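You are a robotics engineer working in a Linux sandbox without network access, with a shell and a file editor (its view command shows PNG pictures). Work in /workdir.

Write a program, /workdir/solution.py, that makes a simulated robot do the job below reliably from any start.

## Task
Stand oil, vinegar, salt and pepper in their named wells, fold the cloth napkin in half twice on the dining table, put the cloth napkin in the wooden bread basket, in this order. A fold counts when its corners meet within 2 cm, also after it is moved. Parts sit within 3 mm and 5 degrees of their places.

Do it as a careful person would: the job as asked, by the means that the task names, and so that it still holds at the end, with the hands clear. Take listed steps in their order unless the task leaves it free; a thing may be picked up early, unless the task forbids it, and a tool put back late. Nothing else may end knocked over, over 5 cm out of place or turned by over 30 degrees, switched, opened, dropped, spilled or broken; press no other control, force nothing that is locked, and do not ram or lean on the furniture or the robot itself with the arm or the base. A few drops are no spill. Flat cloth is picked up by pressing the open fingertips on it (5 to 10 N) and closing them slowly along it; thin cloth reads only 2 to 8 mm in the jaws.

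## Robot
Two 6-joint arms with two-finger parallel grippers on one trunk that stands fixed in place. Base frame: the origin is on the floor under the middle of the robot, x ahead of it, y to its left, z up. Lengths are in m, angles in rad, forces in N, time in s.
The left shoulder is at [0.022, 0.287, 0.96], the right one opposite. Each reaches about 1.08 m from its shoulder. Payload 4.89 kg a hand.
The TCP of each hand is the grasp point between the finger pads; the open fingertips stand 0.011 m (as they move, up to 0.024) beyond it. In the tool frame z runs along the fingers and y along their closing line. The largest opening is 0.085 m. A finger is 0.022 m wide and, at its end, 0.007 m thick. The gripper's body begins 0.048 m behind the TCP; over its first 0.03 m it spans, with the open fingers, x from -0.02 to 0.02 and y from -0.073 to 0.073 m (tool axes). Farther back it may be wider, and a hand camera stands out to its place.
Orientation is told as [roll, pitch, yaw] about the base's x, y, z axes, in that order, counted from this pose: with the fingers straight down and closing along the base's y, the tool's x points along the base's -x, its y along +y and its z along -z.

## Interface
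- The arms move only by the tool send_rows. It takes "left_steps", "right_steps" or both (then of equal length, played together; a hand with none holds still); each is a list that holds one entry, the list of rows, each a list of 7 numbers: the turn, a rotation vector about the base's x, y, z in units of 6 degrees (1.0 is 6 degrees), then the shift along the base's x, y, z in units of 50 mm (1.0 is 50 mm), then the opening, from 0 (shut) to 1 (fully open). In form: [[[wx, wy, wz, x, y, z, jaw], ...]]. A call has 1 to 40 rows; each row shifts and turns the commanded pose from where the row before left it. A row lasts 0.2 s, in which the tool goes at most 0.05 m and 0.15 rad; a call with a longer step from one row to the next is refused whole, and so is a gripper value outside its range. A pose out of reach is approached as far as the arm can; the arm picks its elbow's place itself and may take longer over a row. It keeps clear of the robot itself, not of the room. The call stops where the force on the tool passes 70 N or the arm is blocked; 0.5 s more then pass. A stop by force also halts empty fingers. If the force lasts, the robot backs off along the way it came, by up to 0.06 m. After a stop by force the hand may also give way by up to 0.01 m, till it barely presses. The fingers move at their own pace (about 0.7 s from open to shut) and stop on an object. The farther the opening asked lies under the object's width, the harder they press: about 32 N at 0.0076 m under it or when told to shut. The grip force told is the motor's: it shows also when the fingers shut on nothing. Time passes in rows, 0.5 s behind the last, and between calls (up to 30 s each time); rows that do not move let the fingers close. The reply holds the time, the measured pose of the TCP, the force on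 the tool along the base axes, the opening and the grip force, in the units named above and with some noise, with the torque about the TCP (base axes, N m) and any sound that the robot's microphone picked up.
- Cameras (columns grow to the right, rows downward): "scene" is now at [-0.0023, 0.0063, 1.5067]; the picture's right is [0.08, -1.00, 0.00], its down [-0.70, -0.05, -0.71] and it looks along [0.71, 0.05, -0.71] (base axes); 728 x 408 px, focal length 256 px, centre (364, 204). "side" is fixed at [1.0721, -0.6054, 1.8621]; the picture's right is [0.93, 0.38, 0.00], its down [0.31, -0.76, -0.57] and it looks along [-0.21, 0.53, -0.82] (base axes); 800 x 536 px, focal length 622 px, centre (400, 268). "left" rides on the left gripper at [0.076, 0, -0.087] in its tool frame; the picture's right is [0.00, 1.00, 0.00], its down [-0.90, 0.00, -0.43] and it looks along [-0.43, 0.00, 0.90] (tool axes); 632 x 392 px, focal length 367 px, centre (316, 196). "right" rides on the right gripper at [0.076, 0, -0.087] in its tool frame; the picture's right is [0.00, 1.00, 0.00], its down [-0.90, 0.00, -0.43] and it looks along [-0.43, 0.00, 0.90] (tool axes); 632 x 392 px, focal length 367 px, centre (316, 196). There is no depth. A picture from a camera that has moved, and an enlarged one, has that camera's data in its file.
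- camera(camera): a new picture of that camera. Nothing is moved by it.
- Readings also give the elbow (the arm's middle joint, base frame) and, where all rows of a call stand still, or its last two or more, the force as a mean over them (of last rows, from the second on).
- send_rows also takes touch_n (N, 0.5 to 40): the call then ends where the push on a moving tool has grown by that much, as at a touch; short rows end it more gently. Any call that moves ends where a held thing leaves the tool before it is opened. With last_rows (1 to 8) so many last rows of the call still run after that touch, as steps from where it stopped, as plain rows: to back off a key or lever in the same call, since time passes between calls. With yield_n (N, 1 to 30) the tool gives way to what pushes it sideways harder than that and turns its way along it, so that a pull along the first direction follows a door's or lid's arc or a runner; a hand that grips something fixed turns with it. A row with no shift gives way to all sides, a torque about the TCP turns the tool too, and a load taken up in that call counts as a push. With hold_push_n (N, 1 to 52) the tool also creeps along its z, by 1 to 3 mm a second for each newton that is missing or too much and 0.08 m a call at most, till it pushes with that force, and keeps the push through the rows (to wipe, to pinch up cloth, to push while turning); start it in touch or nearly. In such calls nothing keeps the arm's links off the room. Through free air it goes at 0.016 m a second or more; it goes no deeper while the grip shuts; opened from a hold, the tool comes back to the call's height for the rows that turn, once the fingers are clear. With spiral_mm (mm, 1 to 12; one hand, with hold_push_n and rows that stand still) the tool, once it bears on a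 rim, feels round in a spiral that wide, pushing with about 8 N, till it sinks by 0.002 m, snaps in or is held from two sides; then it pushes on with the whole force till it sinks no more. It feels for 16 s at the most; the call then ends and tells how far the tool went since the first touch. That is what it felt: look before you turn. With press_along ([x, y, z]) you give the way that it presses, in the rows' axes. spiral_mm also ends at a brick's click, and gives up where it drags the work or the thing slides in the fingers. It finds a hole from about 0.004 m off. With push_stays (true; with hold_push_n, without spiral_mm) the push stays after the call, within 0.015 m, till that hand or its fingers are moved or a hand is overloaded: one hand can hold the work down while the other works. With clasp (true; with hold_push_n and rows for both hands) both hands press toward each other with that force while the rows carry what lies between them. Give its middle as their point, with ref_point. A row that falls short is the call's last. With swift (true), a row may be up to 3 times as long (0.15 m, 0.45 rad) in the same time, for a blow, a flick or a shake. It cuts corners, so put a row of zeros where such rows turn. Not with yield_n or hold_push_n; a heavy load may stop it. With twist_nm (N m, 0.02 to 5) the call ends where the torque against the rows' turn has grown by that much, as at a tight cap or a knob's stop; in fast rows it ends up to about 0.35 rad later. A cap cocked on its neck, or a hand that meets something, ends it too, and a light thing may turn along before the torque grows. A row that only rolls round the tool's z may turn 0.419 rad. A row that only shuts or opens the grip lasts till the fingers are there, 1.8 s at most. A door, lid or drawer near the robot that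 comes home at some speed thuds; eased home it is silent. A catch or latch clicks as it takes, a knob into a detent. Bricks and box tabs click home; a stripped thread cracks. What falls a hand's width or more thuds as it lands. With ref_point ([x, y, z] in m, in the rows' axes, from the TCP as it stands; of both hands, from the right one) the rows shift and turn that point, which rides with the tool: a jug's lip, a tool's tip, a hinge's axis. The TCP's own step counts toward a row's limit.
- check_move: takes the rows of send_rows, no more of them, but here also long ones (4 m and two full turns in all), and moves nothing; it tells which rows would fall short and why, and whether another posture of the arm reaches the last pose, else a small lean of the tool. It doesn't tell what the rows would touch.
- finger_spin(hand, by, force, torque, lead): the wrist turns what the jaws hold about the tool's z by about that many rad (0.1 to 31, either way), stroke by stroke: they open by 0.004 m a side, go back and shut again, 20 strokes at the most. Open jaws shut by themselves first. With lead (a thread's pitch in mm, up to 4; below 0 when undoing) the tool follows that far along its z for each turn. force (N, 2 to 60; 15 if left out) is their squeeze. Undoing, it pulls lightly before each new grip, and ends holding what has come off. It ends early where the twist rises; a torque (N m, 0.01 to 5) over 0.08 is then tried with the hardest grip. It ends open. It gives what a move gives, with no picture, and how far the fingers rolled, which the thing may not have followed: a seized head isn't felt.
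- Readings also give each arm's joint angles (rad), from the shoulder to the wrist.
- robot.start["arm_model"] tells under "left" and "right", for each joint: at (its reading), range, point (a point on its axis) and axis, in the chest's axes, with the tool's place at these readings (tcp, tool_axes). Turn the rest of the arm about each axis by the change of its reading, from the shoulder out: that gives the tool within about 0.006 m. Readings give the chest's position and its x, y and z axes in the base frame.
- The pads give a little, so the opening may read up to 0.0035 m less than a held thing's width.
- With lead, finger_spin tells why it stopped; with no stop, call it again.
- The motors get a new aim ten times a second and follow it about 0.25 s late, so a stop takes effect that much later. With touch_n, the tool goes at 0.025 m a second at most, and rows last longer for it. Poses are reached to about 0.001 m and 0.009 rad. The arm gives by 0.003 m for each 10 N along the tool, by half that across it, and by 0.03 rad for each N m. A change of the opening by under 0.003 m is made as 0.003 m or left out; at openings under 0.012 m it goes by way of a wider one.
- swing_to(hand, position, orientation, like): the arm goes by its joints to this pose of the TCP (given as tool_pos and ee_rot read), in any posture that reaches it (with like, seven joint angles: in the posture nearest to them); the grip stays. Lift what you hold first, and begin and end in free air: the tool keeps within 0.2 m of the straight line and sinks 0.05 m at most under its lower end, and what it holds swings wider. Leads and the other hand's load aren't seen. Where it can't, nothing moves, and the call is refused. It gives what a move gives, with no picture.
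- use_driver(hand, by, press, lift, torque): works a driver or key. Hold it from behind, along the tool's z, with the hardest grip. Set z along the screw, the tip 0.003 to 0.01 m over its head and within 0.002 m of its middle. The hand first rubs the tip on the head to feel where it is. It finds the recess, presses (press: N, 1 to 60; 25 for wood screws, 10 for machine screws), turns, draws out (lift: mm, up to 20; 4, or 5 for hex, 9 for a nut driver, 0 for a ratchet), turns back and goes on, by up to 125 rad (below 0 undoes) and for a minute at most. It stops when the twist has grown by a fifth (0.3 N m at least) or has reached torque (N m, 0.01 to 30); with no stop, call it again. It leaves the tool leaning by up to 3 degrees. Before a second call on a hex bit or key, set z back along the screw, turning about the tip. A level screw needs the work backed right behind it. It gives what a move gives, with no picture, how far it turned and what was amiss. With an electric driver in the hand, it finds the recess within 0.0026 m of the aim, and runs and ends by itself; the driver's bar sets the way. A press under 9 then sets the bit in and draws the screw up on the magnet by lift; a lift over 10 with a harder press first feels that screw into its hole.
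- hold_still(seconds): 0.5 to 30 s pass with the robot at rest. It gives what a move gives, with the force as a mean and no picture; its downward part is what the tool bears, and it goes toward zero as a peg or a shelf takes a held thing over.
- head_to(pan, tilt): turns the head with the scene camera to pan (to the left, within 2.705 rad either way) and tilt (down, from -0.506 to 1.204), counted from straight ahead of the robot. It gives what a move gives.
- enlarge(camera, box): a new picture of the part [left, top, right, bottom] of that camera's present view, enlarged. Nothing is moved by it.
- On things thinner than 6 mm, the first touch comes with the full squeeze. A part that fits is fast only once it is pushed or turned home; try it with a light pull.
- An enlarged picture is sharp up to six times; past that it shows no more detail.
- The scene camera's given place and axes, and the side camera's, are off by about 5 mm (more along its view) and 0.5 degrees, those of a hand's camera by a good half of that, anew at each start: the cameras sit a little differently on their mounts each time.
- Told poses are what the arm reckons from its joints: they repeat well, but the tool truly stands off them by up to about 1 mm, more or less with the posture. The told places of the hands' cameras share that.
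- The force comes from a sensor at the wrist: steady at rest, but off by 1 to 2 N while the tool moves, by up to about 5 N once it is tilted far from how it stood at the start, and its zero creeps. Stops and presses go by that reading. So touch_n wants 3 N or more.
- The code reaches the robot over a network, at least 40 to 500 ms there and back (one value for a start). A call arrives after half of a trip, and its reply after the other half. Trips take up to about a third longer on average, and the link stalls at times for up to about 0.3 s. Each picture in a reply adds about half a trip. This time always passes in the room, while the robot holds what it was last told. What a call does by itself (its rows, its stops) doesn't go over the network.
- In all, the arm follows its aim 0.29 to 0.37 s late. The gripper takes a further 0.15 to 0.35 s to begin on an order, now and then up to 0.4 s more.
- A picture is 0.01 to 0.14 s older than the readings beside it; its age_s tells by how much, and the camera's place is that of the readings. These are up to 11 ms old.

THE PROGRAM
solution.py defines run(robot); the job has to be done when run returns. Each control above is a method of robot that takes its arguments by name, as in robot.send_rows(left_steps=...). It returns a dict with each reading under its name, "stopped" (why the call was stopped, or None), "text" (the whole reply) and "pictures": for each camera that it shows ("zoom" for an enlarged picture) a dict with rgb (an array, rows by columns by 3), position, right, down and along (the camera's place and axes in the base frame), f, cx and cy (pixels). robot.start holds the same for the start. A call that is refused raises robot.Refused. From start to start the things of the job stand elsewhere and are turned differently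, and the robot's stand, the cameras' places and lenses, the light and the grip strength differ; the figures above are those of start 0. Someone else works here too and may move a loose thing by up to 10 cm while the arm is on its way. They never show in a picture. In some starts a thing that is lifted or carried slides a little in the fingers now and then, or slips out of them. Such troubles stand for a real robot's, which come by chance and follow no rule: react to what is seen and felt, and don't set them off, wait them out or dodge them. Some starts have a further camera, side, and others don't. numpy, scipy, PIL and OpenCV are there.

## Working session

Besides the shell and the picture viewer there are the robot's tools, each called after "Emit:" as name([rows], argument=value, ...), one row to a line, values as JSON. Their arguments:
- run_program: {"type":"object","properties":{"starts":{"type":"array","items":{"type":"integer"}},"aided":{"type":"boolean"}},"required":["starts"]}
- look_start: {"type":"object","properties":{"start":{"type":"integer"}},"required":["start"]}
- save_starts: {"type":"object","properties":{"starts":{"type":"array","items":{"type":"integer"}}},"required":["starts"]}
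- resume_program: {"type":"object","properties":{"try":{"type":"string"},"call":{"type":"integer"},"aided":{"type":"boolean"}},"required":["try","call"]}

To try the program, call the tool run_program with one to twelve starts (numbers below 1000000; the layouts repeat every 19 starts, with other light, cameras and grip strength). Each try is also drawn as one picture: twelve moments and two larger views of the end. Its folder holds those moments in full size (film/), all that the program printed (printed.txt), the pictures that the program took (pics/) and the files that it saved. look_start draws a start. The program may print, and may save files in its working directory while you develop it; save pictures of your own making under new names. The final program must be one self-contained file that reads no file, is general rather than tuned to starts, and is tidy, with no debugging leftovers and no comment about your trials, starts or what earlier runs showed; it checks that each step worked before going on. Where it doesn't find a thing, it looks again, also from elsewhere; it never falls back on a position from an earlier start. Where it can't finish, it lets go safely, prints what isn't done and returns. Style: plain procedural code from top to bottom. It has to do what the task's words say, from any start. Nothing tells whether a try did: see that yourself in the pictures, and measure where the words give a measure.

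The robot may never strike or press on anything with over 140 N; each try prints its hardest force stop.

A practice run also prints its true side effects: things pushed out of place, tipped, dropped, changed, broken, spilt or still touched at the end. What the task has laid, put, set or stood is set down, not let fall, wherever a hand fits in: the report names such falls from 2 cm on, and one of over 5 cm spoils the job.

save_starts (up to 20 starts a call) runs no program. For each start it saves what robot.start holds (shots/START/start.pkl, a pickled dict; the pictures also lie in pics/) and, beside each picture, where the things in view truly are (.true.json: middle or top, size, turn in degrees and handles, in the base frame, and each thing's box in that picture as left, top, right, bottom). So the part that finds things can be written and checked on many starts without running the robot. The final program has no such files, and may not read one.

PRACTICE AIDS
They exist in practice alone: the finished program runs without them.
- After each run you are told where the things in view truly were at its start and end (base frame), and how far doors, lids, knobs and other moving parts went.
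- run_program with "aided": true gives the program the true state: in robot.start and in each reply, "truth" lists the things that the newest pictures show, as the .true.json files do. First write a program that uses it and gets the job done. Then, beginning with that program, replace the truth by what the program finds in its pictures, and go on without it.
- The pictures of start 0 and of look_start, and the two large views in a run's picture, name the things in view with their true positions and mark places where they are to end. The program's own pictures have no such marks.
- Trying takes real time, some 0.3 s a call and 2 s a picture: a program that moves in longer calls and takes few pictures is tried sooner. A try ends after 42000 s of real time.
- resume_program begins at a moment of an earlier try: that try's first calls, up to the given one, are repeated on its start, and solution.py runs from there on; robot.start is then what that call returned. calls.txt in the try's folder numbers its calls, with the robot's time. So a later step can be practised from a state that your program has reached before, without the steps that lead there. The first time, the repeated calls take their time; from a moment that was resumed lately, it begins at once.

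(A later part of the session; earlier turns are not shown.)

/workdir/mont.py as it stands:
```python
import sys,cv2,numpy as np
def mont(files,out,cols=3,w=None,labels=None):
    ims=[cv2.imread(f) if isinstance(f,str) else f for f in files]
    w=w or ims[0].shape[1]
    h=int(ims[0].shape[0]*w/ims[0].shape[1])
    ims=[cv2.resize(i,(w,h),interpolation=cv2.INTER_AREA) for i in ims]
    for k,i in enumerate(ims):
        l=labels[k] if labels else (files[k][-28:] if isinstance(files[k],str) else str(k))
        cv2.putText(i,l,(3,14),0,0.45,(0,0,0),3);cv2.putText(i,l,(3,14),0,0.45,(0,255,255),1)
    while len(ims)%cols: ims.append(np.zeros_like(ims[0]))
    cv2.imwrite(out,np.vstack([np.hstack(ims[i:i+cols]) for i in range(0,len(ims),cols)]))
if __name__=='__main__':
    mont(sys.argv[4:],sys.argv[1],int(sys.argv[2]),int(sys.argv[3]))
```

View /workdir/my/side.png

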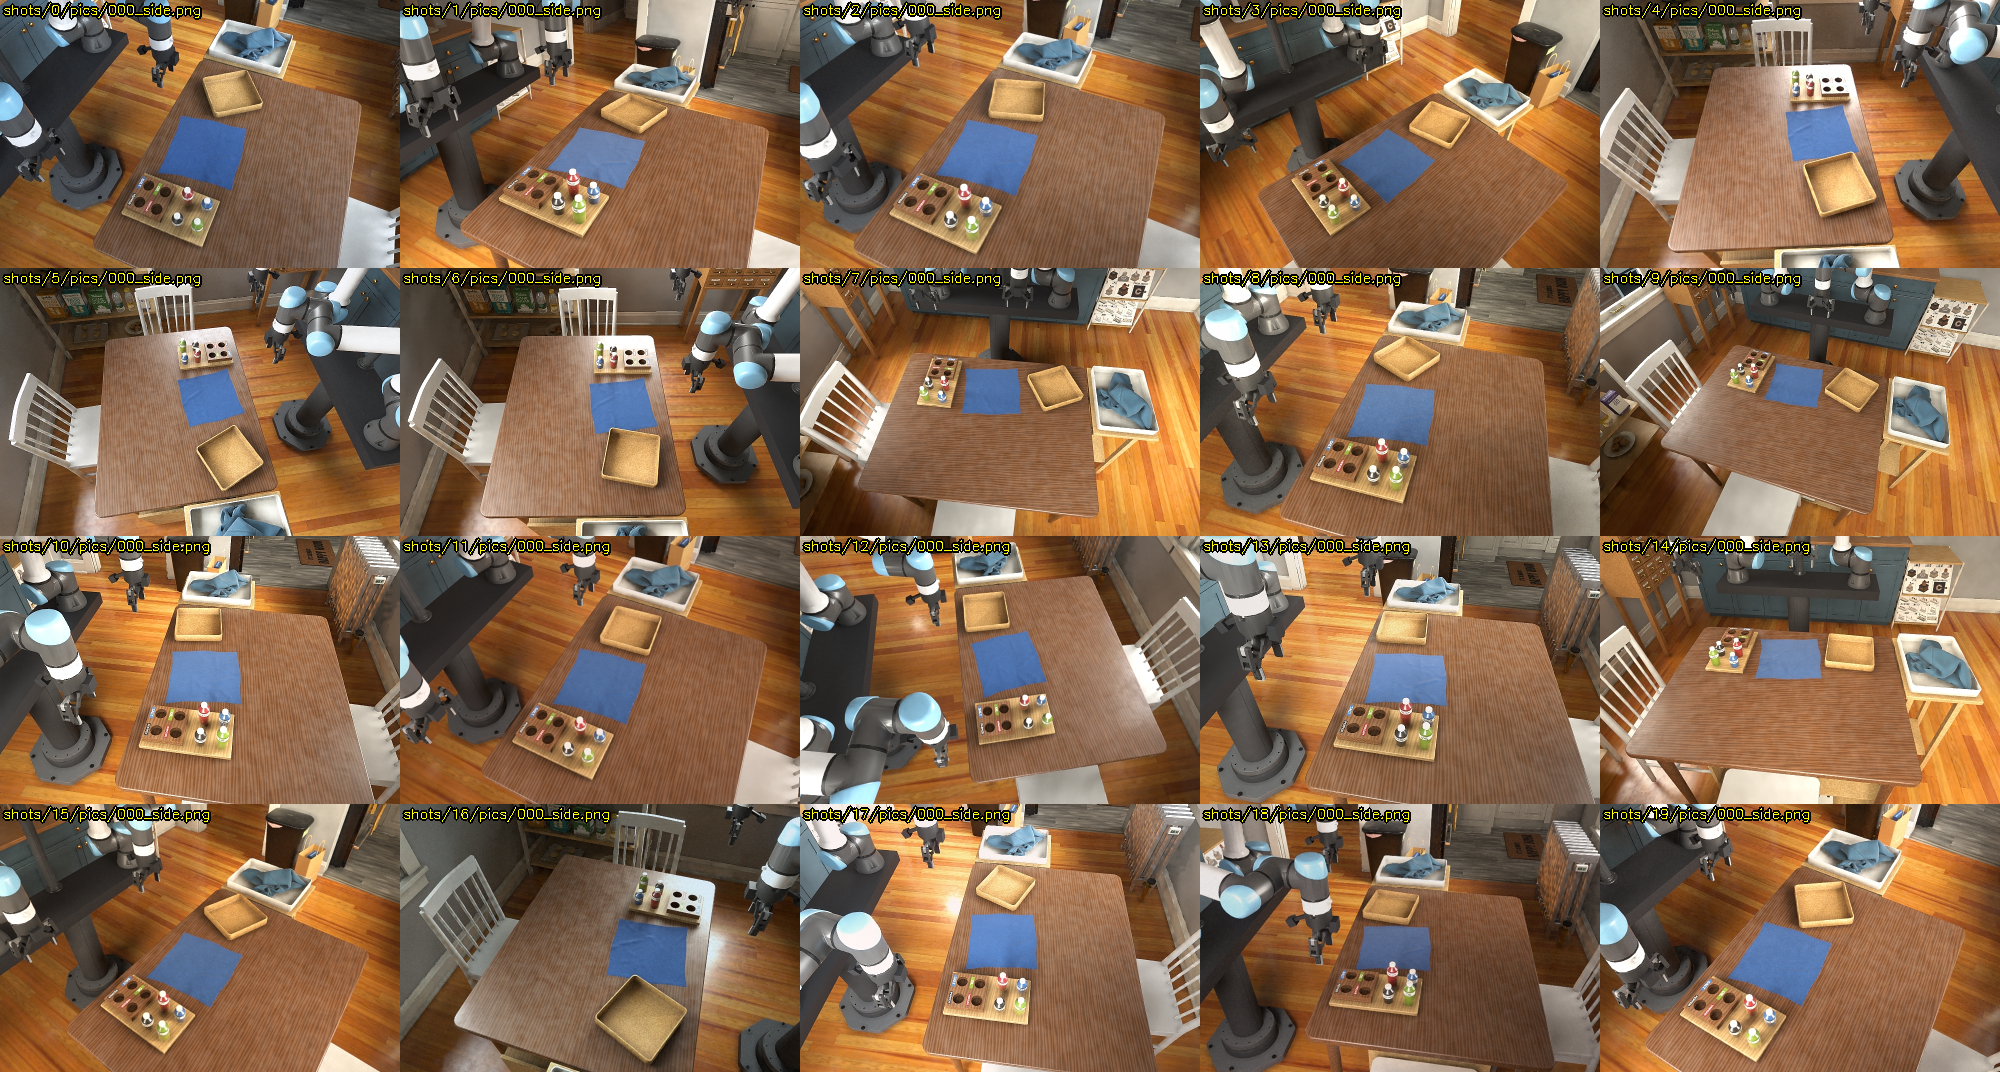

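View /workdir/my/right.png

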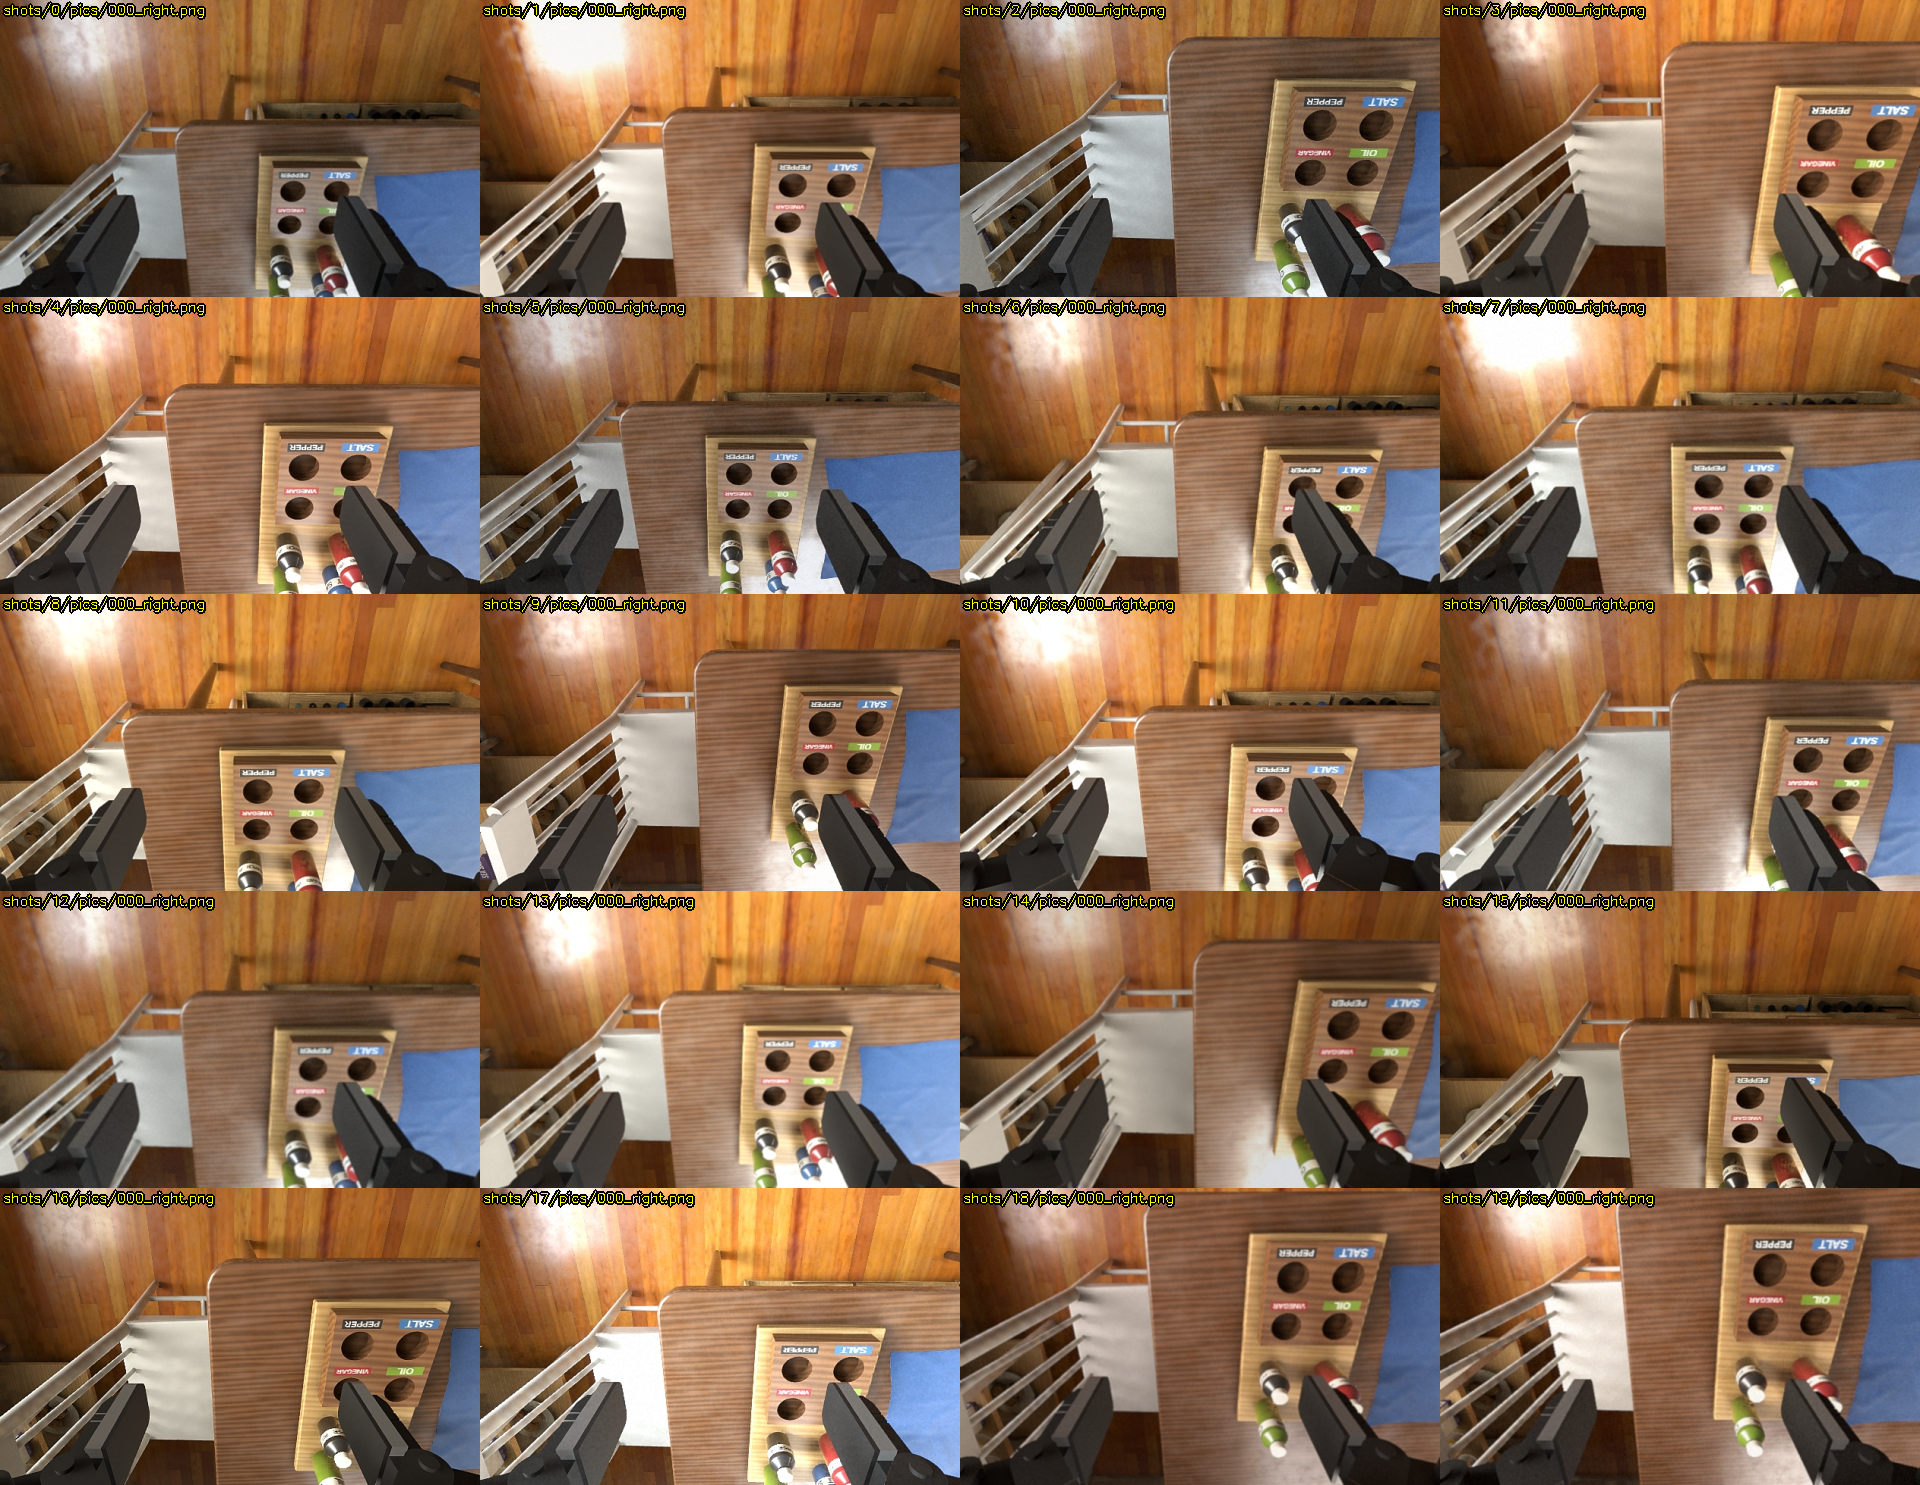

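```bash
cd /workdir; cat > solution.py <<'E'
import numpy as np, os, sys, time
from scipy.spatial.transform import Rotation as Rot
def run(robot):
    print(os.getcwd(), os.path.exists('/workdir/mont.py'), sys.version)
    st=robot.start
    print(st['truth'] if 'truth' in st else None)
    def cur(r,h): return np.array(r[h+'_tool_pos']), Rot.from_euler('xyz',r[h+'_ee_rot'])
    def rows(r,h,p,R,jaw=1,n=None):
        p0,R0=cur(r,h)
        d=np.array(p)-p0; w=(R*R0.inv()).as_rotvec()
        n=n or int(max(np.linalg.norm(d)/0.04,np.linalg.norm(w)/0.12))+1
        return [[list(w/n/np.radians(6))+list(d/n/0.05)+[jaw] for i in range(n)]]
    I=Rot.identity()
    for h,p in [('right',(0.985,-0.085,0.765)),('right',(0.96,-0.07,0.765)),('right',(0.93,-0.07,0.765)),('left',(0.952,0.217,0.765)),('left',(0.93,0.2,0.765)),('right',(0.925,-0.195,0.9))]:
        for pitch in (0,-0.3):
            c=robot.check_move(**{h+'_steps':rows(st,h,p,Rot.from_euler('y',pitch),n=1)})
            print(h,p,pitch,c['text'])
    print(c.keys())
    r=robot.send_rows(right_steps=rows(st,'right',(0.70,-0.24,0.98),I))
    print({k:v for k,v in r.items() if k not in('pictures','truth')}, r['pictures'].keys())
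    r=robot.camera(camera='right')
    print({k:v for k,v in r.items() if k not in('pictures','truth')}, r['pictures'].keys())
    r=robot.hold_still(seconds=0.5)
    print(r['text'])
    r=robot.send_rows(right_steps=rows(r,'right',(0.84,-0.24,0.98),I))
    c=robot.camera(camera='right')
    r=robot.send_rows(right_steps=rows(r,'right',(0.72,-0.24,0.88),I))
    c=robot.camera(camera='right')
    c=robot.enlarge(camera='right',box=[160,40,480,240])
    print({k:v for k,v in c['pictures']['zoom'].items() if k!='rgb'}, c['pictures']['zoom']['rgb'].shape)
    r=robot.send_rows(right_steps=rows(r,'right',(0.65,-0.34,1.05),I))
    r=robot.send_rows(left_steps=rows(r,'left',(0.72,0.05,1.08),I))
    c=robot.camera(camera='left')
    r=robot.send_rows(left_steps=rows(r,'left',(0.72,0.37,1.05),I))
    c=robot.camera(camera='left')
    c=robot.camera(camera='scene')
    c=robot.enlarge(camera='scene',box=[240,130,490,240])
    print({k:v for k,v in c['pictures']['zoom'].items() if k!='rgb'}, c['pictures']['zoom']['rgb'].shape)
E
```

```text
(no output)
```

Emit:
run_program(starts=[0], aided=true)

```text
start 0: the program ran to its end; ended at 17 s after 27 calls; force stops 0; side effects: none; picture: runs/002_start0/film.png
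truly, at the start (base frame, m): oil cruet middle [0.925, -0.285, 0.816], turned 0.0 degrees; vinegar cruet middle [0.85, -0.195, 0.816], turned 0.0 degrees; salt cellar middle [0.925, -0.195, 0.803], turned 0.0 degrees; pepper pot middle [0.85, -0.285, 0.803], turned 0.0 degrees; cloth napkin middle [0.821, 0.051, 0.751], its own corners [[0.686, -0.125, 0.751], [0.985, -0.085, 0.751], [0.952, 0.217, 0.751], [0.651, 0.177, 0.751]], 100% lying open; dining table top [1.0, 0.05, 0.75], turned 0.0 degrees; wooden bread basket top [0.824, 0.378, 0.754], turned -54.0 degrees; cruet stand middle [0.72, -0.24, 0.779], turned -90.0 degrees; wooden bread basket middle [0.824, 0.378, 0.77], turned -54.0 degrees
truly, at the end (base frame, m): oil cruet middle [0.925, -0.285, 0.816], turned 0.0 degrees; vinegar cruet middle [0.85, -0.195, 0.816], turned 0.0 degrees; salt cellar middle [0.925, -0.195, 0.803], turned 0.0 degrees; pepper pot middle [0.85, -0.285, 0.803], turned 0.0 degrees; cloth napkin middle [0.821, 0.051, 0.751], its own corners [[0.686, -0.125, 0.751], [0.985, -0.085, 0.751], [0.952, 0.217, 0.751], [0.651, 0.177, 0.751]], 100% lying open; dining table top [1.0, 0.05, 0.75], turned 0.0 degrees; wooden bread basket top [0.824, 0.378, 0.754], turned -54.0 degrees; cruet stand middle [0.72, -0.24, 0.779], turned -90.0 degrees; wooden bread basket middle [0.824, 0.378, 0.77], turned -54.0 degrees; cruet board middle [0.8, -0.24, 0.758], turned -90.0 degrees
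71, 0.073]\nright_elbow: [0.2389, -0.3999, 1.345]\nright joints allow a turn about the tool's z of: [2.967, -3.142]\nchest position: [0.0001, 0.0001, 0.96]\nchest axes: [[1.0, 0.0001, 0.0001], [-0.0001, 1.0, 0.0], [-0.0001, 0.0, 1.0]]\nhead pan, tilt: [0.075, 0.784]", 't': 4.2, 'left_tool_pos': [0.635, 0.116, 1.0453], 'left_ee_rot': [0.0, 0.0, 0.0], 'left_force': [0.1, -0.2, -0.3], 'left_moment': [0.03, 0.03, 0.01], 'left_grip_width': 0.0853, 'left_grasp_force': 0.2, 'left_joint angles': [0.279, 0.363, 0.0, 1.388, 1.751, 1.571, 0.279], 'left_elbow': [0.203, 0.3719, 1.3569], 'right_tool_pos': [0.7001, -0.2393, 0.9795], 'right_ee_rot': [0.0, 0.003, -0.002], 'right_force': [-0.3, 0.0, -0.4], 'right_moment': [0.0, -0.05, 0.01], 'right_grip_width': 0.0853, 'right_grasp_force': 0.1, 'right_joint angles': [0.072, 0.438, 0.0, 1.454, 1.887, 1.571, 0.073], 'right_elbow': [0.2389, -0.3999, 1.345], "right joints allow a turn about the tool's z of": [2.967, -3.142], 'chest position': [0.0001, 0.0001, 0.96], 'chest axes': [[1.0, 0.0001, 0.0001], [-0.0001, 1.0, 0.0], [-0.0001, 0.0, 1.0]], 'head pan, tilt': [0.075, 0.784]} dict_keys([])
{'stopped': None, 'text': 'taken', 'taken': ''} dict_keys(['right'])
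t: 5.6
left_tool_pos: [0.6351, 0.1159, 1.0452]
left_ee_rot: [0.0, 0.0, 0.0]
left_force: [-0.1, -0.2, -0.2]
left_mean force: [-0.03, -0.14, -0.22]
left_moment: [0.03, 0.01, 0.0]
left_grip_width: 0.0853
left_grasp_force: 0.0
left_joint angles: [0.279, 0.363, 0.0, 1.388, 1.749, 1.571, 0.279]
left_elbow: [0.203, 0.3719, 1.3569]
right_tool_pos: [0.6998, -0.2398, 0.9797]
right_ee_rot: [0.002, 0.0, -0.002]
right_force: [-0.4, 0.1, -0.4]
right_mean force: [-0.4, -0.22, -0.48]
right_moment: [0.0, -0.06, 0.02]
right_grip_width: 0.0853
right_grasp_force: 0.1
right_joint angles: [0.07, 0.435, 0.0, 1.457, 1.892, 1.569, 0.073]
right_elbow: [0.238, -0.3999, 1.3449]
chest position: [0.0001, 0.0001, 0.96]
chest axes: [[1.0, 0.0, 0.0], [0.0, 1.0, 0.0], [0.0, 0.0, 1.0]]
head pan, tilt: [0.075, 0.784]
{'position': array([ 0.6438, -0.2394,  0.9685]), 'right': array([-0.0047,  1.    , -0.005 ]), 'down': array([0.9027, 0.0064, 0.4303]), 'along': array([ 0.4304, -0.0025, -0.9027]), 'f': 719.3, 'cx': 308.2, 'cy': 305.8, 'age_s': 0.043} (392, 632, 3)
{'position': array([-0.0023,  0.0063,  1.5067]), 'right': array([ 0.0752, -0.9972,  0.    ]), 'down': array([-0.7039, -0.0531, -0.7083]), 'along': array([ 0.7063,  0.0532, -0.7059]), 'f': 744.5, 'cx': 361.1, 'cy': 259.3, 'age_s': 0.035} (408, 728, 3)
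```

```bash
cd /workdir; ls runs/002_start0 runs/002_start0/pics; head -1 runs/002_start0/printed.txt; sed -n 3,30p runs/002_start0/printed.txt | cut -c1-420 | head -18; cat runs/002_start0/calls.txt | cut -c1-150; python3 mont.py my/a.png 2 800 $(ls runs/002_start0/pics/*.png | grep -v 000_)
```

```text
runs/002_start0:
calls.txt
film
film.png
pics
printed.txt
solution.py

runs/002_start0/pics:
000_left.json
000_left.png
000_right.json
000_right.png
000_scene.json
000_scene.png
000_side.json
000_side.png
014_right.json
014_right.png
018_right.json
018_right.png
020_right.json
020_right.png
021_zoom.json
021_zoom.png
025_left.json
025_left.png
027_left.json
027_left.png
028_scene.json
028_scene.png
029_zoom.json
029_zoom.png
/workdir/runs/002_start0 True 3.13.15 (main, Aug  5 2026, 12:25:43) [GCC 15.3.0]
right (0.985, -0.085, 0.765) 0 right hand would fall short: row 1 (row 1: joint 3 at its end (1 is at the shoulder); short by 0.072 m and 0.0 rad; no clear posture reaches the last pose from here)
right (0.985, -0.085, 0.765) -0.3 every row is in reach
right (0.96, -0.07, 0.765) 0 right hand would fall short: row 1 (row 1: joint 3 at its end (1 is at the shoulder); short by 0.049 m and 0.0 rad; no clear posture reaches the last pose from here; it does with the tool turned by [0.367, -0.367, 0.0] rad about the base axes)
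right (0.96, -0.07, 0.765) -0.3 every row is in reach
right (0.93, -0.07, 0.765) 0 right hand would fall short: row 1 (row 1: joint 3 at its end (1 is at the shoulder); short by 0.013 m and 0.0 rad; no clear posture reaches the last pose from here; it does with the tool turned by [0.367, -0.367, 0.0] rad about the base axes)
right (0.93, -0.07, 0.765) -0.3 every row is in reach
left (0.952, 0.217, 0.765) 0 every row is in reach
left (0.952, 0.217, 0.765) -0.3 every row is in reach
left (0.93, 0.2, 0.765) 0 every row is in reach
left (0.93, 0.2, 0.765) -0.3 every row is in reach
right (0.925, -0.195, 0.9) 0 every row is in reach
right (0.925, -0.195, 0.9) -0.3 every row is in reach
dict_keys(['stopped', 'text', 'every row is in reach', 'truth', 'pictures'])
{'stopped': None, 'text': "t: 4.2\nleft_tool_pos: [0.635, 0.116, 1.0453]\nleft_ee_rot: [0.0, 0.0, 0.0]\nleft_force: [0.1, -0.2, -0.3]\nleft_moment: [0.03, 0.03, 0.01]\nleft_grip_width: 0.0853\nleft_grasp_force: 0.2\nleft_joint angles: [0.279, 0.363, 0.0, 1.388, 1.751, 1.571, 0.279]\nleft_elbow: [0.203, 0.3719, 1.3569]\nright_tool_pos: [0.7001, -0.2393, 0.9795]\nright_ee_rot: [0.0, 0.003, -0.002]\nright_force: [-0.3, 
{'stopped': None, 'text': 'taken', 'taken': ''} dict_keys(['right'])
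t: 5.6
left_tool_pos: [0.6351, 0.1159, 1.0452]
left_ee_rot: [0.0, 0.0, 0.0]
1 0.1 s check_move
2 0.3 s check_move
3 0.5 s check_move
4 0.6 s check_move
5 0.8 s check_move
6 1.0 s check_move
7 1.2 s check_move
8 1.3 s check_move
9 1.5 s check_move
10 1.7 s check_move
11 1.9 s check_move
12 2.0 s check_move
13 4.2 s send_rows
14 4.4 s camera
15 5.6 s hold_still
16 7.2 s send_rows
17 7.4 s camera
18 9.0 s send_rows
19 9.2 s camera
20 9.5 s enlarge
21 11.6 s send_rows
22 12.9 s send_rows
23 13.1 s camera
24 15.7 s send_rows
25 15.9 s camera
26 16.2 s camera
27 16.4 s enlarge
```

View /workdir/my/a.png

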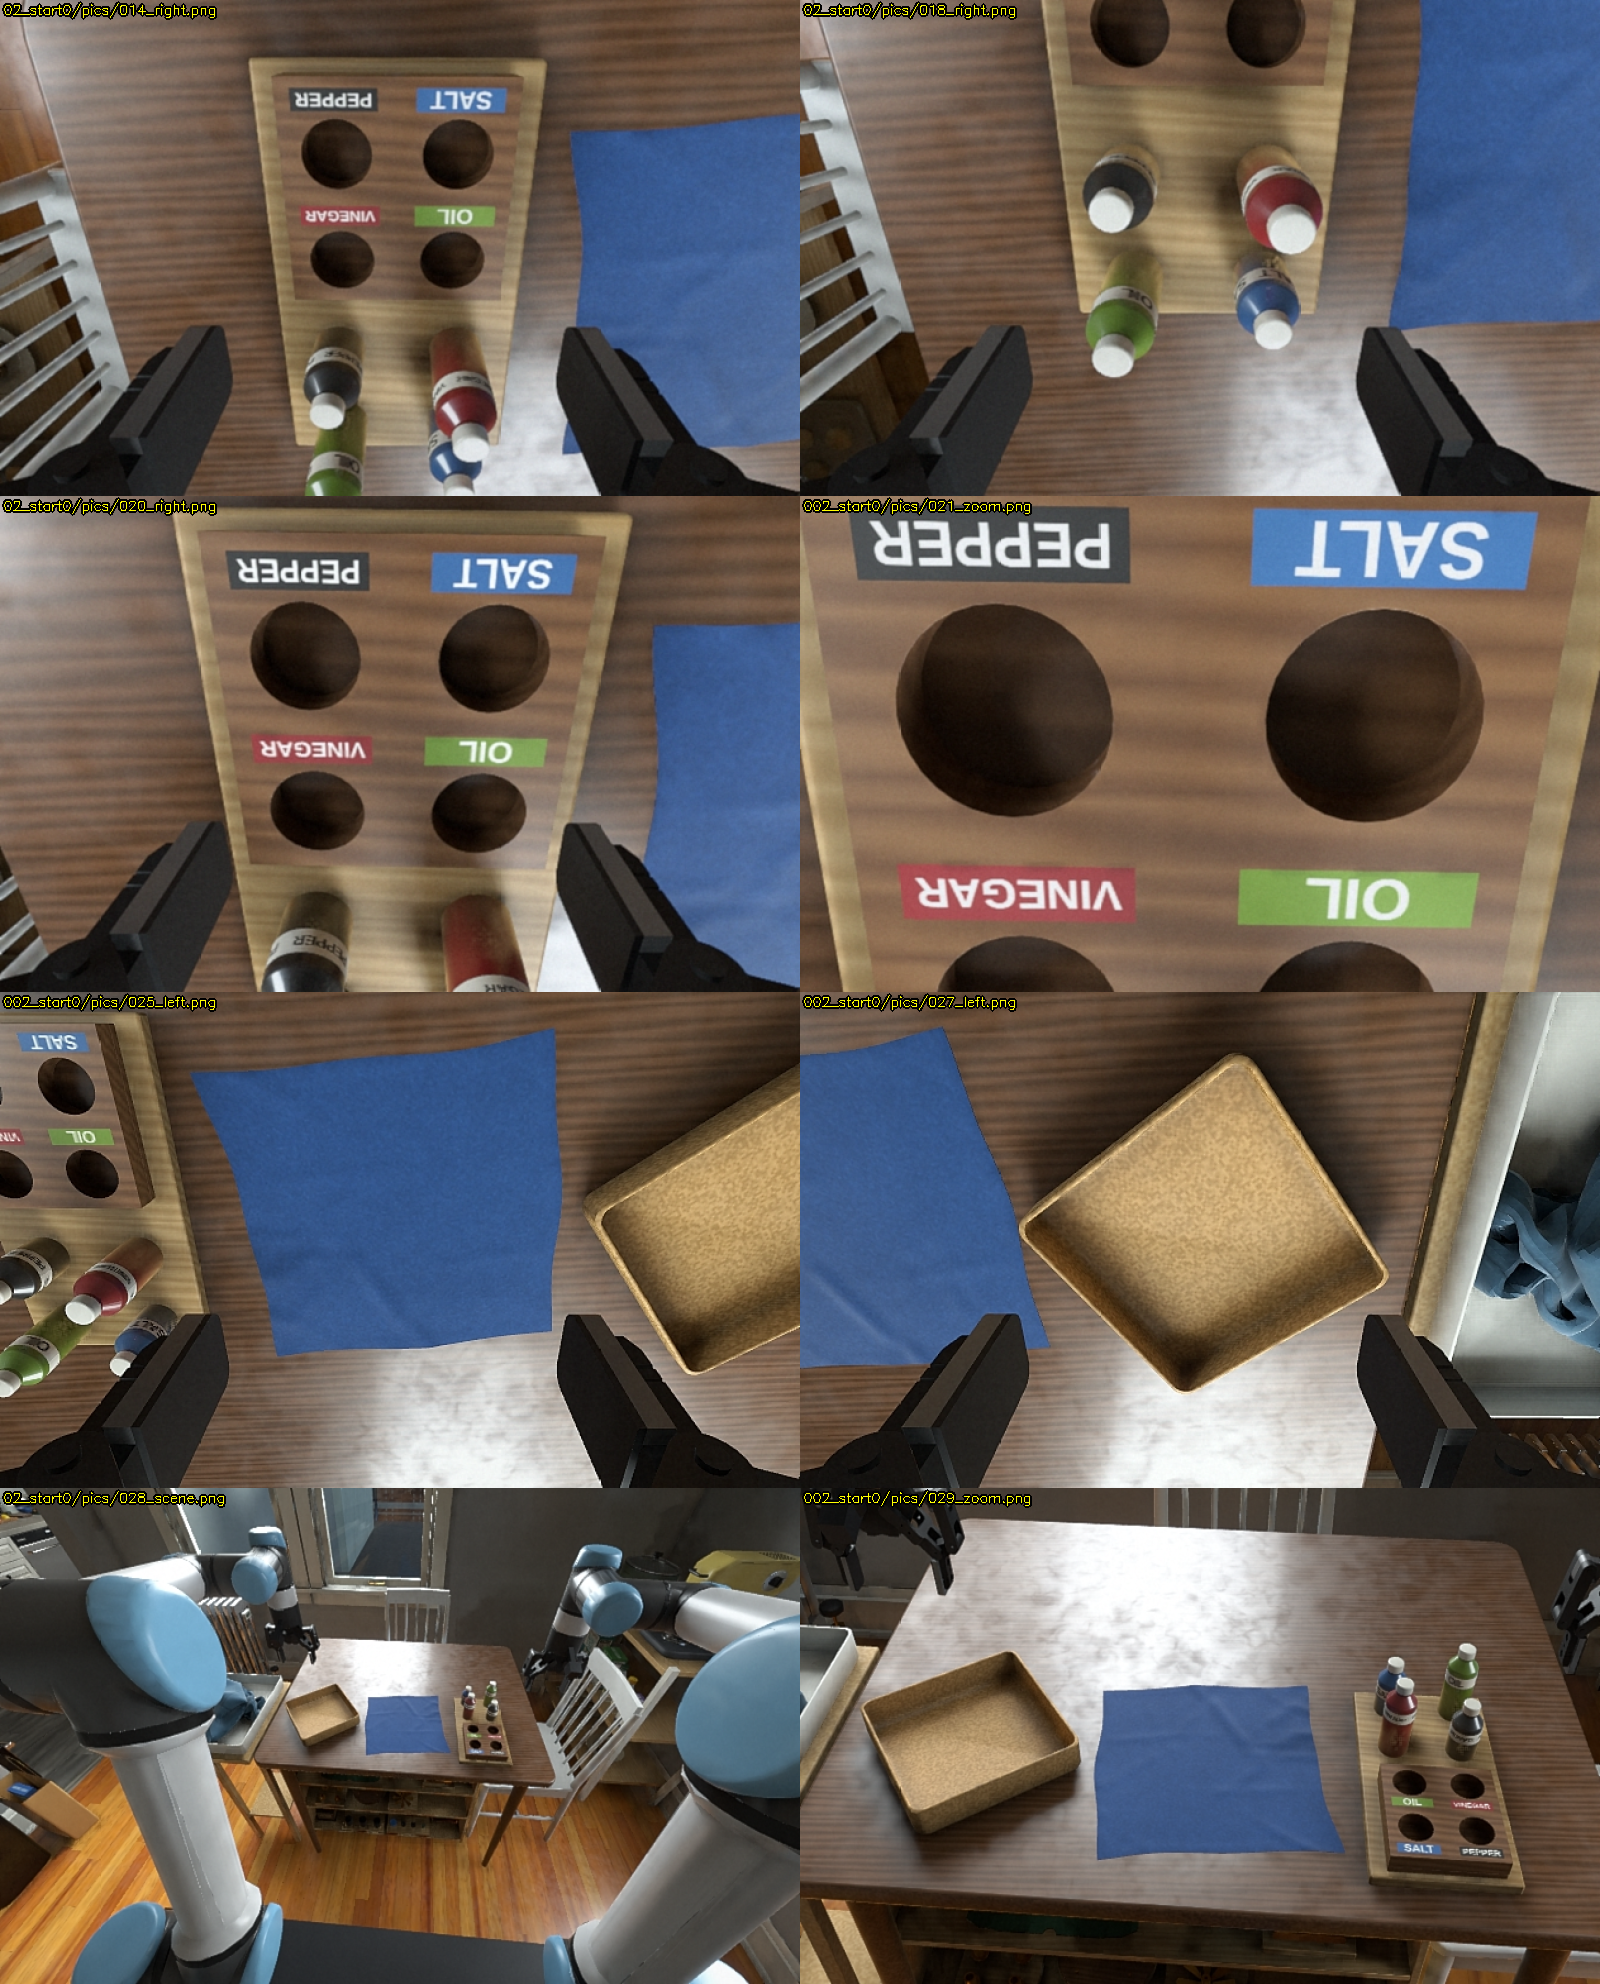

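```bash
cd /workdir; cat > dev.py <<'E'
import numpy as np, cv2, time, pickle
from scipy.spatial.transform import Rotation as Rot, Slerp
np.set_printoptions(precision=4,suppress=True,linewidth=200)
S={}
def init(robot):
    S['robot']=robot; S['r']=robot.start; S['n']=0
    if 'left_tool_pos' not in robot.start: S['r']=robot.hold_still(seconds=0.5)
    S['jaw']={h:(lambda w,f: 0.0 if f>5 else min(1,w/0.085))(S['r'][h+'_grip_width'],S['r'][h+'_grasp_force']) for h in('left','right')}
def pos(h): return np.array(S['r'][h+'_tool_pos'])
def rot(h): return Rot.from_euler('xyz',S['r'][h+'_ee_rot'])
def ori(yaw=0,pitch=0,roll=0): return Rot.from_euler('z',yaw)*Rot.from_euler('y',pitch)*Rot.from_euler('x',roll)
def axis(R): return R.apply([0,0,-1.0])
def play(tr,**kw):
    """tr: hand -> list of (p,R,jaw)"""
    rows={}
    for h,t in tr.items():
        p,R=pos(h),rot(h); rr=[]
        for q,Q,j in t:
            rr.append([float(v) for v in list((Q*R.inv()).as_rotvec()/np.radians(6))+list((np.array(q)-p)/0.05)+[j]]); p,R=np.array(q),Q
        rows[h]=rr; S['jaw'][h]=t[-1][2]
    n=len(rr)
    for i in range(0,n,40):
        S['r']=S['robot'].send_rows(**{h+'_steps':[rows[h][i:i+40]] for h in rows},**kw)
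        if S['r']['stopped']: print('  stopped:',S['r']['stopped']); break
    return S['r']
def go(step=0.04,turn=0.12,**kw):
    tg={h:kw.pop(h) for h in('left','right') if h in kw}
    n=1
    for h,(p,R,j) in tg.items():
        n=max(n,int(np.linalg.norm(np.array(p)-pos(h))/step)+1,int((R*rot(h).inv()).magnitude()/turn)+1)
    tr={}
    for h,(p,R,j) in tg.items():
        j=S['jaw'][h] if j is None else j
        w=(R*rot(h).inv()).as_rotvec()
        tr[h]=[(pos(h)+(np.array(p)-pos(h))*k/n,Rot.from_rotvec(w*k/n)*rot(h),j) for k in range(1,n+1)]
    return play(tr,**kw)
def jaws(hs,j,n=1,**kw):
    return play({h:[(pos(h),rot(h),S['jaw'][h]+(j-S['jaw'][h])*k/n) for k in range(1,n+1)] for h in hs},**kw)
def cam(c): 
    r=S['robot'].camera(camera=c); S['truth']=r.get('truth'); return r['pictures'][c]
def proj(pic,P):
    d=np.array(P)-pic['position']; z=d@pic['along']
    return np.stack([pic['cx']+pic['f']*(d@pic['right'])/z,pic['cy']+pic['f']*(d@pic['down'])/z],-1)
def zoom(c,P,half):
    pic=S['robot'].start['pictures'][c] if c in S['robot'].start.get('pictures',{}) else S.setdefault('pic'+c,None) or cam(c)
    S['pic'+c]=pic
    u,v=proj(pic,P); s=half*pic['f']/((np.array(P)-pic['position'])@pic['along'])
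    H,W=pic['rgb'].shape[:2]
    r=S['robot'].enlarge(camera=c,box=[int(max(0,u-s*1.5)),int(max(0,v-s)),int(min(W,u+s*1.5)),int(min(H,v+s))]); S['truth']=r.get('truth')
    return r['pictures']['zoom']
def thing(n,key='centre'):
    t=S.get('truth') or S['robot'].start['truth']
    t=t['things'] if isinstance(t,dict) else t
    for o in t:
        if o['name']==n and key in o: return o
def corners(): return np.array(thing('cloth napkin')['own_corners'])
def rep(tag):
    o=thing('cloth napkin')
    print(tag,'t',S['r']['t'],*[f"{h[0]} {pos(h)} w{S['r'][h+'_grip_width']} g{S['r'][h+'_grasp_force']} F{S['r'][h+'_force']}" for h in('left','right')])
    if o: print('     ',o['own_corners'],'top',o.get('top_z'),'open',o.get('lies_open'),{k:v for k,v in o.items() if k not in('name','centre','corners','own_corners','top_z','lies_open','box')})
def tipoff(w): return 0.011+0.013*np.sqrt(max(0,1-(w/0.085)**2.5))
def pinch(h,xy,R,w=0.03,push=7,n=8,z=0.75):
    a=axis(R); tip=np.array([xy[0],xy[1],z])
    go(**{h:(tip-a*0.024+[0,0,0.04],R,w/0.085)})
    go(**{h:(tip-a*0.024+[0,0,0.012],R,w/0.085)})
    go(step=0.003,touch_n=3,**{h:(tip-a*0.024+[0,0,-0.012],R,None)})
    print('  touch',h,pos(h),S['r'][h+'_force'])
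    j=w/0.085
    play({h:[(pos(h),rot(h),j)]*3+[(pos(h),rot(h),j*(1-k/n)) for k in range(1,n+1)]+[(pos(h),rot(h),0)]*2},hold_push_n=push)
    print('  shut',h,pos(h),S['r'][h+'_force'],S['r'][h+'_grip_width'],S['r'][h+'_grasp_force'])
def unit(v): return np.array(v)/np.linalg.norm(v)
E
cat > solution.py <<'E'
import sys; sys.path.insert(0,'/workdir')
from dev import *
def run(robot):
    init(robot); t0=time.time()
    c=corners(); NR,FR,FL,NL=c
    u=unit(FR+FL-NR-NL); v=np.array([-u[1],u[0],0]); yaw=np.arctan2(u[1],u[0])
    R=ori(yaw,-0.35)
    gR=FR-u*0.015+v*0.025; gL=FL-u*0.015-v*0.025
    go(right=((0.6,-0.15,1.0),R,None),left=((0.7,0.2,1.0),R,None))
    go(right=(gR+[0,0,0.2]-u*0.07,R,0.4),left=(gL+[0,0,0.2]-u*0.07,R,0.4))
    pinch('right',gR,R); cam('right'); 
    pinch('left',gL,R); cam('left'); zoom('side',(0.82,0.05,0.8),0.22); rep('pinched')
    go(step=0.01,right=(pos('right')+[0,0,0.03]-u*0.005,R,0),left=(pos('left')+[0,0,0.03]-u*0.005,R,0))
    cam('right'); cam('left'); zoom('side',(0.82,0.05,0.8),0.22); rep('lifted')
    print(time.time()-t0)
    p0={h:pos(h) for h in('left','right')}
    L=0.27
    def arc(ts): return {h:[(p0[h]-u*(L-0.005)*(1-np.cos(t))/2+[0,0,0.085*np.sin(t)-0.015*t/np.pi],ori(yaw,-0.35),0) for t in ts] for h in p0}
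    play(arc(np.linspace(0,np.pi/2,11)[1:])); zoom('side',(0.82,0.05,0.8),0.22); rep('mid')
    play(arc(np.linspace(np.pi/2,np.pi,11)[1:])); cam('right'); cam('left'); zoom('side',(0.82,0.05,0.8),0.22); rep('end')
    jaws(['left','right'],0.4,3); zoom('side',(0.82,0.05,0.8),0.22); rep('open')
    go(step=0.02,right=(pos('right')+[0,0,0.1],R,None),left=(pos('left')+[0,0,0.1],R,None))
    go(right=((0.6,-0.3,1.05),ori(),1),left=((0.7,0.05,1.0),ori(),1))
    cam('left'); zoom('side',(0.82,0.05,0.8),0.22); rep('done')
    print(time.time()-t0)
E
cat > show.sh <<'E'
#!/bin/bash
# show.sh run cols width [grep]
d=$(ls -d runs/$1* | head -1)
python3 mont.py my/a.png $2 $3 $(ls $d/pics/*.png | grep -v /000_ | grep -E "${4:-.}")
E
chmod +x show.sh
```

```text
(no output)
```

Emit:
run_program(starts=[0], aided=true)

```text
start 0: the program ran to its end; ended at 46 s after 29 calls; force stops 0; side effects: none; picture: runs/003_start0/film.png
truly, at the start (base frame, m): oil cruet middle [0.925, -0.285, 0.816], turned 0.0 degrees; vinegar cruet middle [0.85, -0.195, 0.816], turned 0.0 degrees; salt cellar middle [0.925, -0.195, 0.803], turned 0.0 degrees; pepper pot middle [0.85, -0.285, 0.803], turned 0.0 degrees; cloth napkin middle [0.821, 0.051, 0.751], its own corners [[0.686, -0.125, 0.751], [0.985, -0.085, 0.751], [0.952, 0.217, 0.751], [0.651, 0.177, 0.751]], 100% lying open; dining table top [1.0, 0.05, 0.75], turned 0.0 degrees; wooden bread basket top [0.824, 0.378, 0.754], turned -54.0 degrees; cruet stand middle [0.72, -0.24, 0.779], turned -90.0 degrees; wooden bread basket middle [0.824, 0.378, 0.77], turned -54.0 degrees
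truly, at the end (base frame, m): oil cruet middle [0.925, -0.285, 0.816], turned 0.0 degrees; vinegar cruet middle [0.85, -0.195, 0.816], turned 0.0 degrees; salt cellar middle [0.925, -0.195, 0.803], turned 0.0 degrees; pepper pot middle [0.85, -0.285, 0.803], turned 0.0 degrees; cloth napkin middle [0.719, 0.037, 0.753], its own corners [[0.696, -0.121, 0.751], [0.719, -0.097, 0.752], [0.696, 0.169, 0.752], [0.669, 0.182, 0.751]], 46% lying open; dining table top [1.0, 0.05, 0.75], turned 0.0 degrees; wooden bread basket top [0.824, 0.378, 0.754], turned -54.0 degrees; cruet stand middle [0.72, -0.24, 0.779], turned -90.0 degrees; cruet board middle [0.8, -0.24, 0.758], turned -90.0 degrees; wooden bread basket middle [0.824, 0.378, 0.77], turned -54.0 degrees
truly, parts that move: green mailer right front ear turns from 90 (shut) to 0 (open) degrees: -0 at the start, -0 to -0 on the way, -0 at the end; green mailer front wall turns from 90 (shut) to 0 (open) degrees: 0 at the start, 0 to 0 on the way, 0 at the end; green mailer left front ear turns from 90 (shut) to 0 (open) degrees: -0 at the start, -0 to -0 on the way, -0 at the end
  stopped: stopped in row 5 (right hand): the force on the tool changed by as much as was asked; the commanded pose now lies on the row's line, as far along as the tool got
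  touch right [ 0.9593 -0.0634  0.7773] [-0.6, 0.1, 0.6]
  shut right [ 0.9605 -0.0633  0.7777] [-2.2, -0.4, 7.6] 0.002 32.3
  stopped: stopped in row 5 (left hand): the force on the tool changed by as much as was asked; the commanded pose now lies on the row's line, as far along as the tool got
  touch left [0.9326 0.1891 0.7762] [-0.9, 0.9, 0.4]
  shut left [0.9341 0.1884 0.7766] [-0.4, -3.6, 6.6] 0.0023 8.2
pinched t 28.8 l [0.9341 0.1884 0.7766] w0.0023 g8.2 F[-0.4, -3.6, 6.6] r [ 0.9606 -0.062   0.778 ] w0.002 g31.8 F[-0.8, 3.2, 1.0]
      [[0.695, -0.123, 0.751], [0.985, -0.066, 0.751], [0.961, 0.196, 0.753], [0.667, 0.18, 0.751]] top 0.769 open 0.97 {}
lifted t 30.9 l [0.929  0.1871 0.8019] w0.002 g6.6 F[-0.2, -2.5, -0.6] r [ 0.9555 -0.0629  0.8072] w0.002 g32.2 F[-1.5, 3.3, 0.2]
      [[0.695, -0.123, 0.751], [0.98, -0.064, 0.776], [0.956, 0.195, 0.778], [0.665, 0.18, 0.751]] top 0.798 open 0.95 {}
339.37818241119385
mid t 34.5 l [0.7972 0.1703 0.8788] w0.0023 g7.4 F[0.3, -2.8, -0.2] r [ 0.8244 -0.0804  0.8847] w0.002 g31.8 F[-0.5, 4.5, -0.3]
      [[0.695, -0.122, 0.751], [0.849, -0.081, 0.853], [0.824, 0.178, 0.855], [0.669, 0.181, 0.751]] top 0.875 open 0.52 {}
end t 37.6 l [0.6665 0.1519 0.7878] w0.002 g7.4 F[0.5, -2.4, 0.4] r [ 0.6934 -0.098   0.7924] w0.002 g31.7 F[-1.1, 3.6, 0.2]
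      [[0.696, -0.122, 0.751], [0.718, -0.1, 0.761], [0.693, 0.159, 0.763], [0.669, 0.181, 0.751]] top 0.783 open 0.46 {}
open t 41.4 l [0.6669 0.1532 0.7877] w0.0339 g0.2 F[-0.7, 0.5, -0.2] r [ 0.6932 -0.0988  0.792 ] w0.0339 g0.1 F[-0.2, 0.6, 0.0]
      [[0.696, -0.121, 0.751], [0.719, -0.097, 0.752], [0.696, 0.169, 0.752], [0.669, 0.182, 0.751]] top 0.772 open 0.46 {}
done t 45.6 l [0.6994 0.0499 0.9998] w0.0853 g0.1 F[0.2, -0.1, -0.2] r [ 0.5997 -0.2998  1.0502] w0.0853 g0.1 F[-0.5, 0.7, -0.8]
      [[0.696, -0.121, 0.751], [0.719, -0.097, 0.752], [0.696, 0.169, 0.752], [0.669, 0.182, 0.751]] top 0.772 open 0.46 {}
482.1086094379425
```

```bash
cd /workdir; ./show.sh 003 4 500
```

```text
(no output)
```

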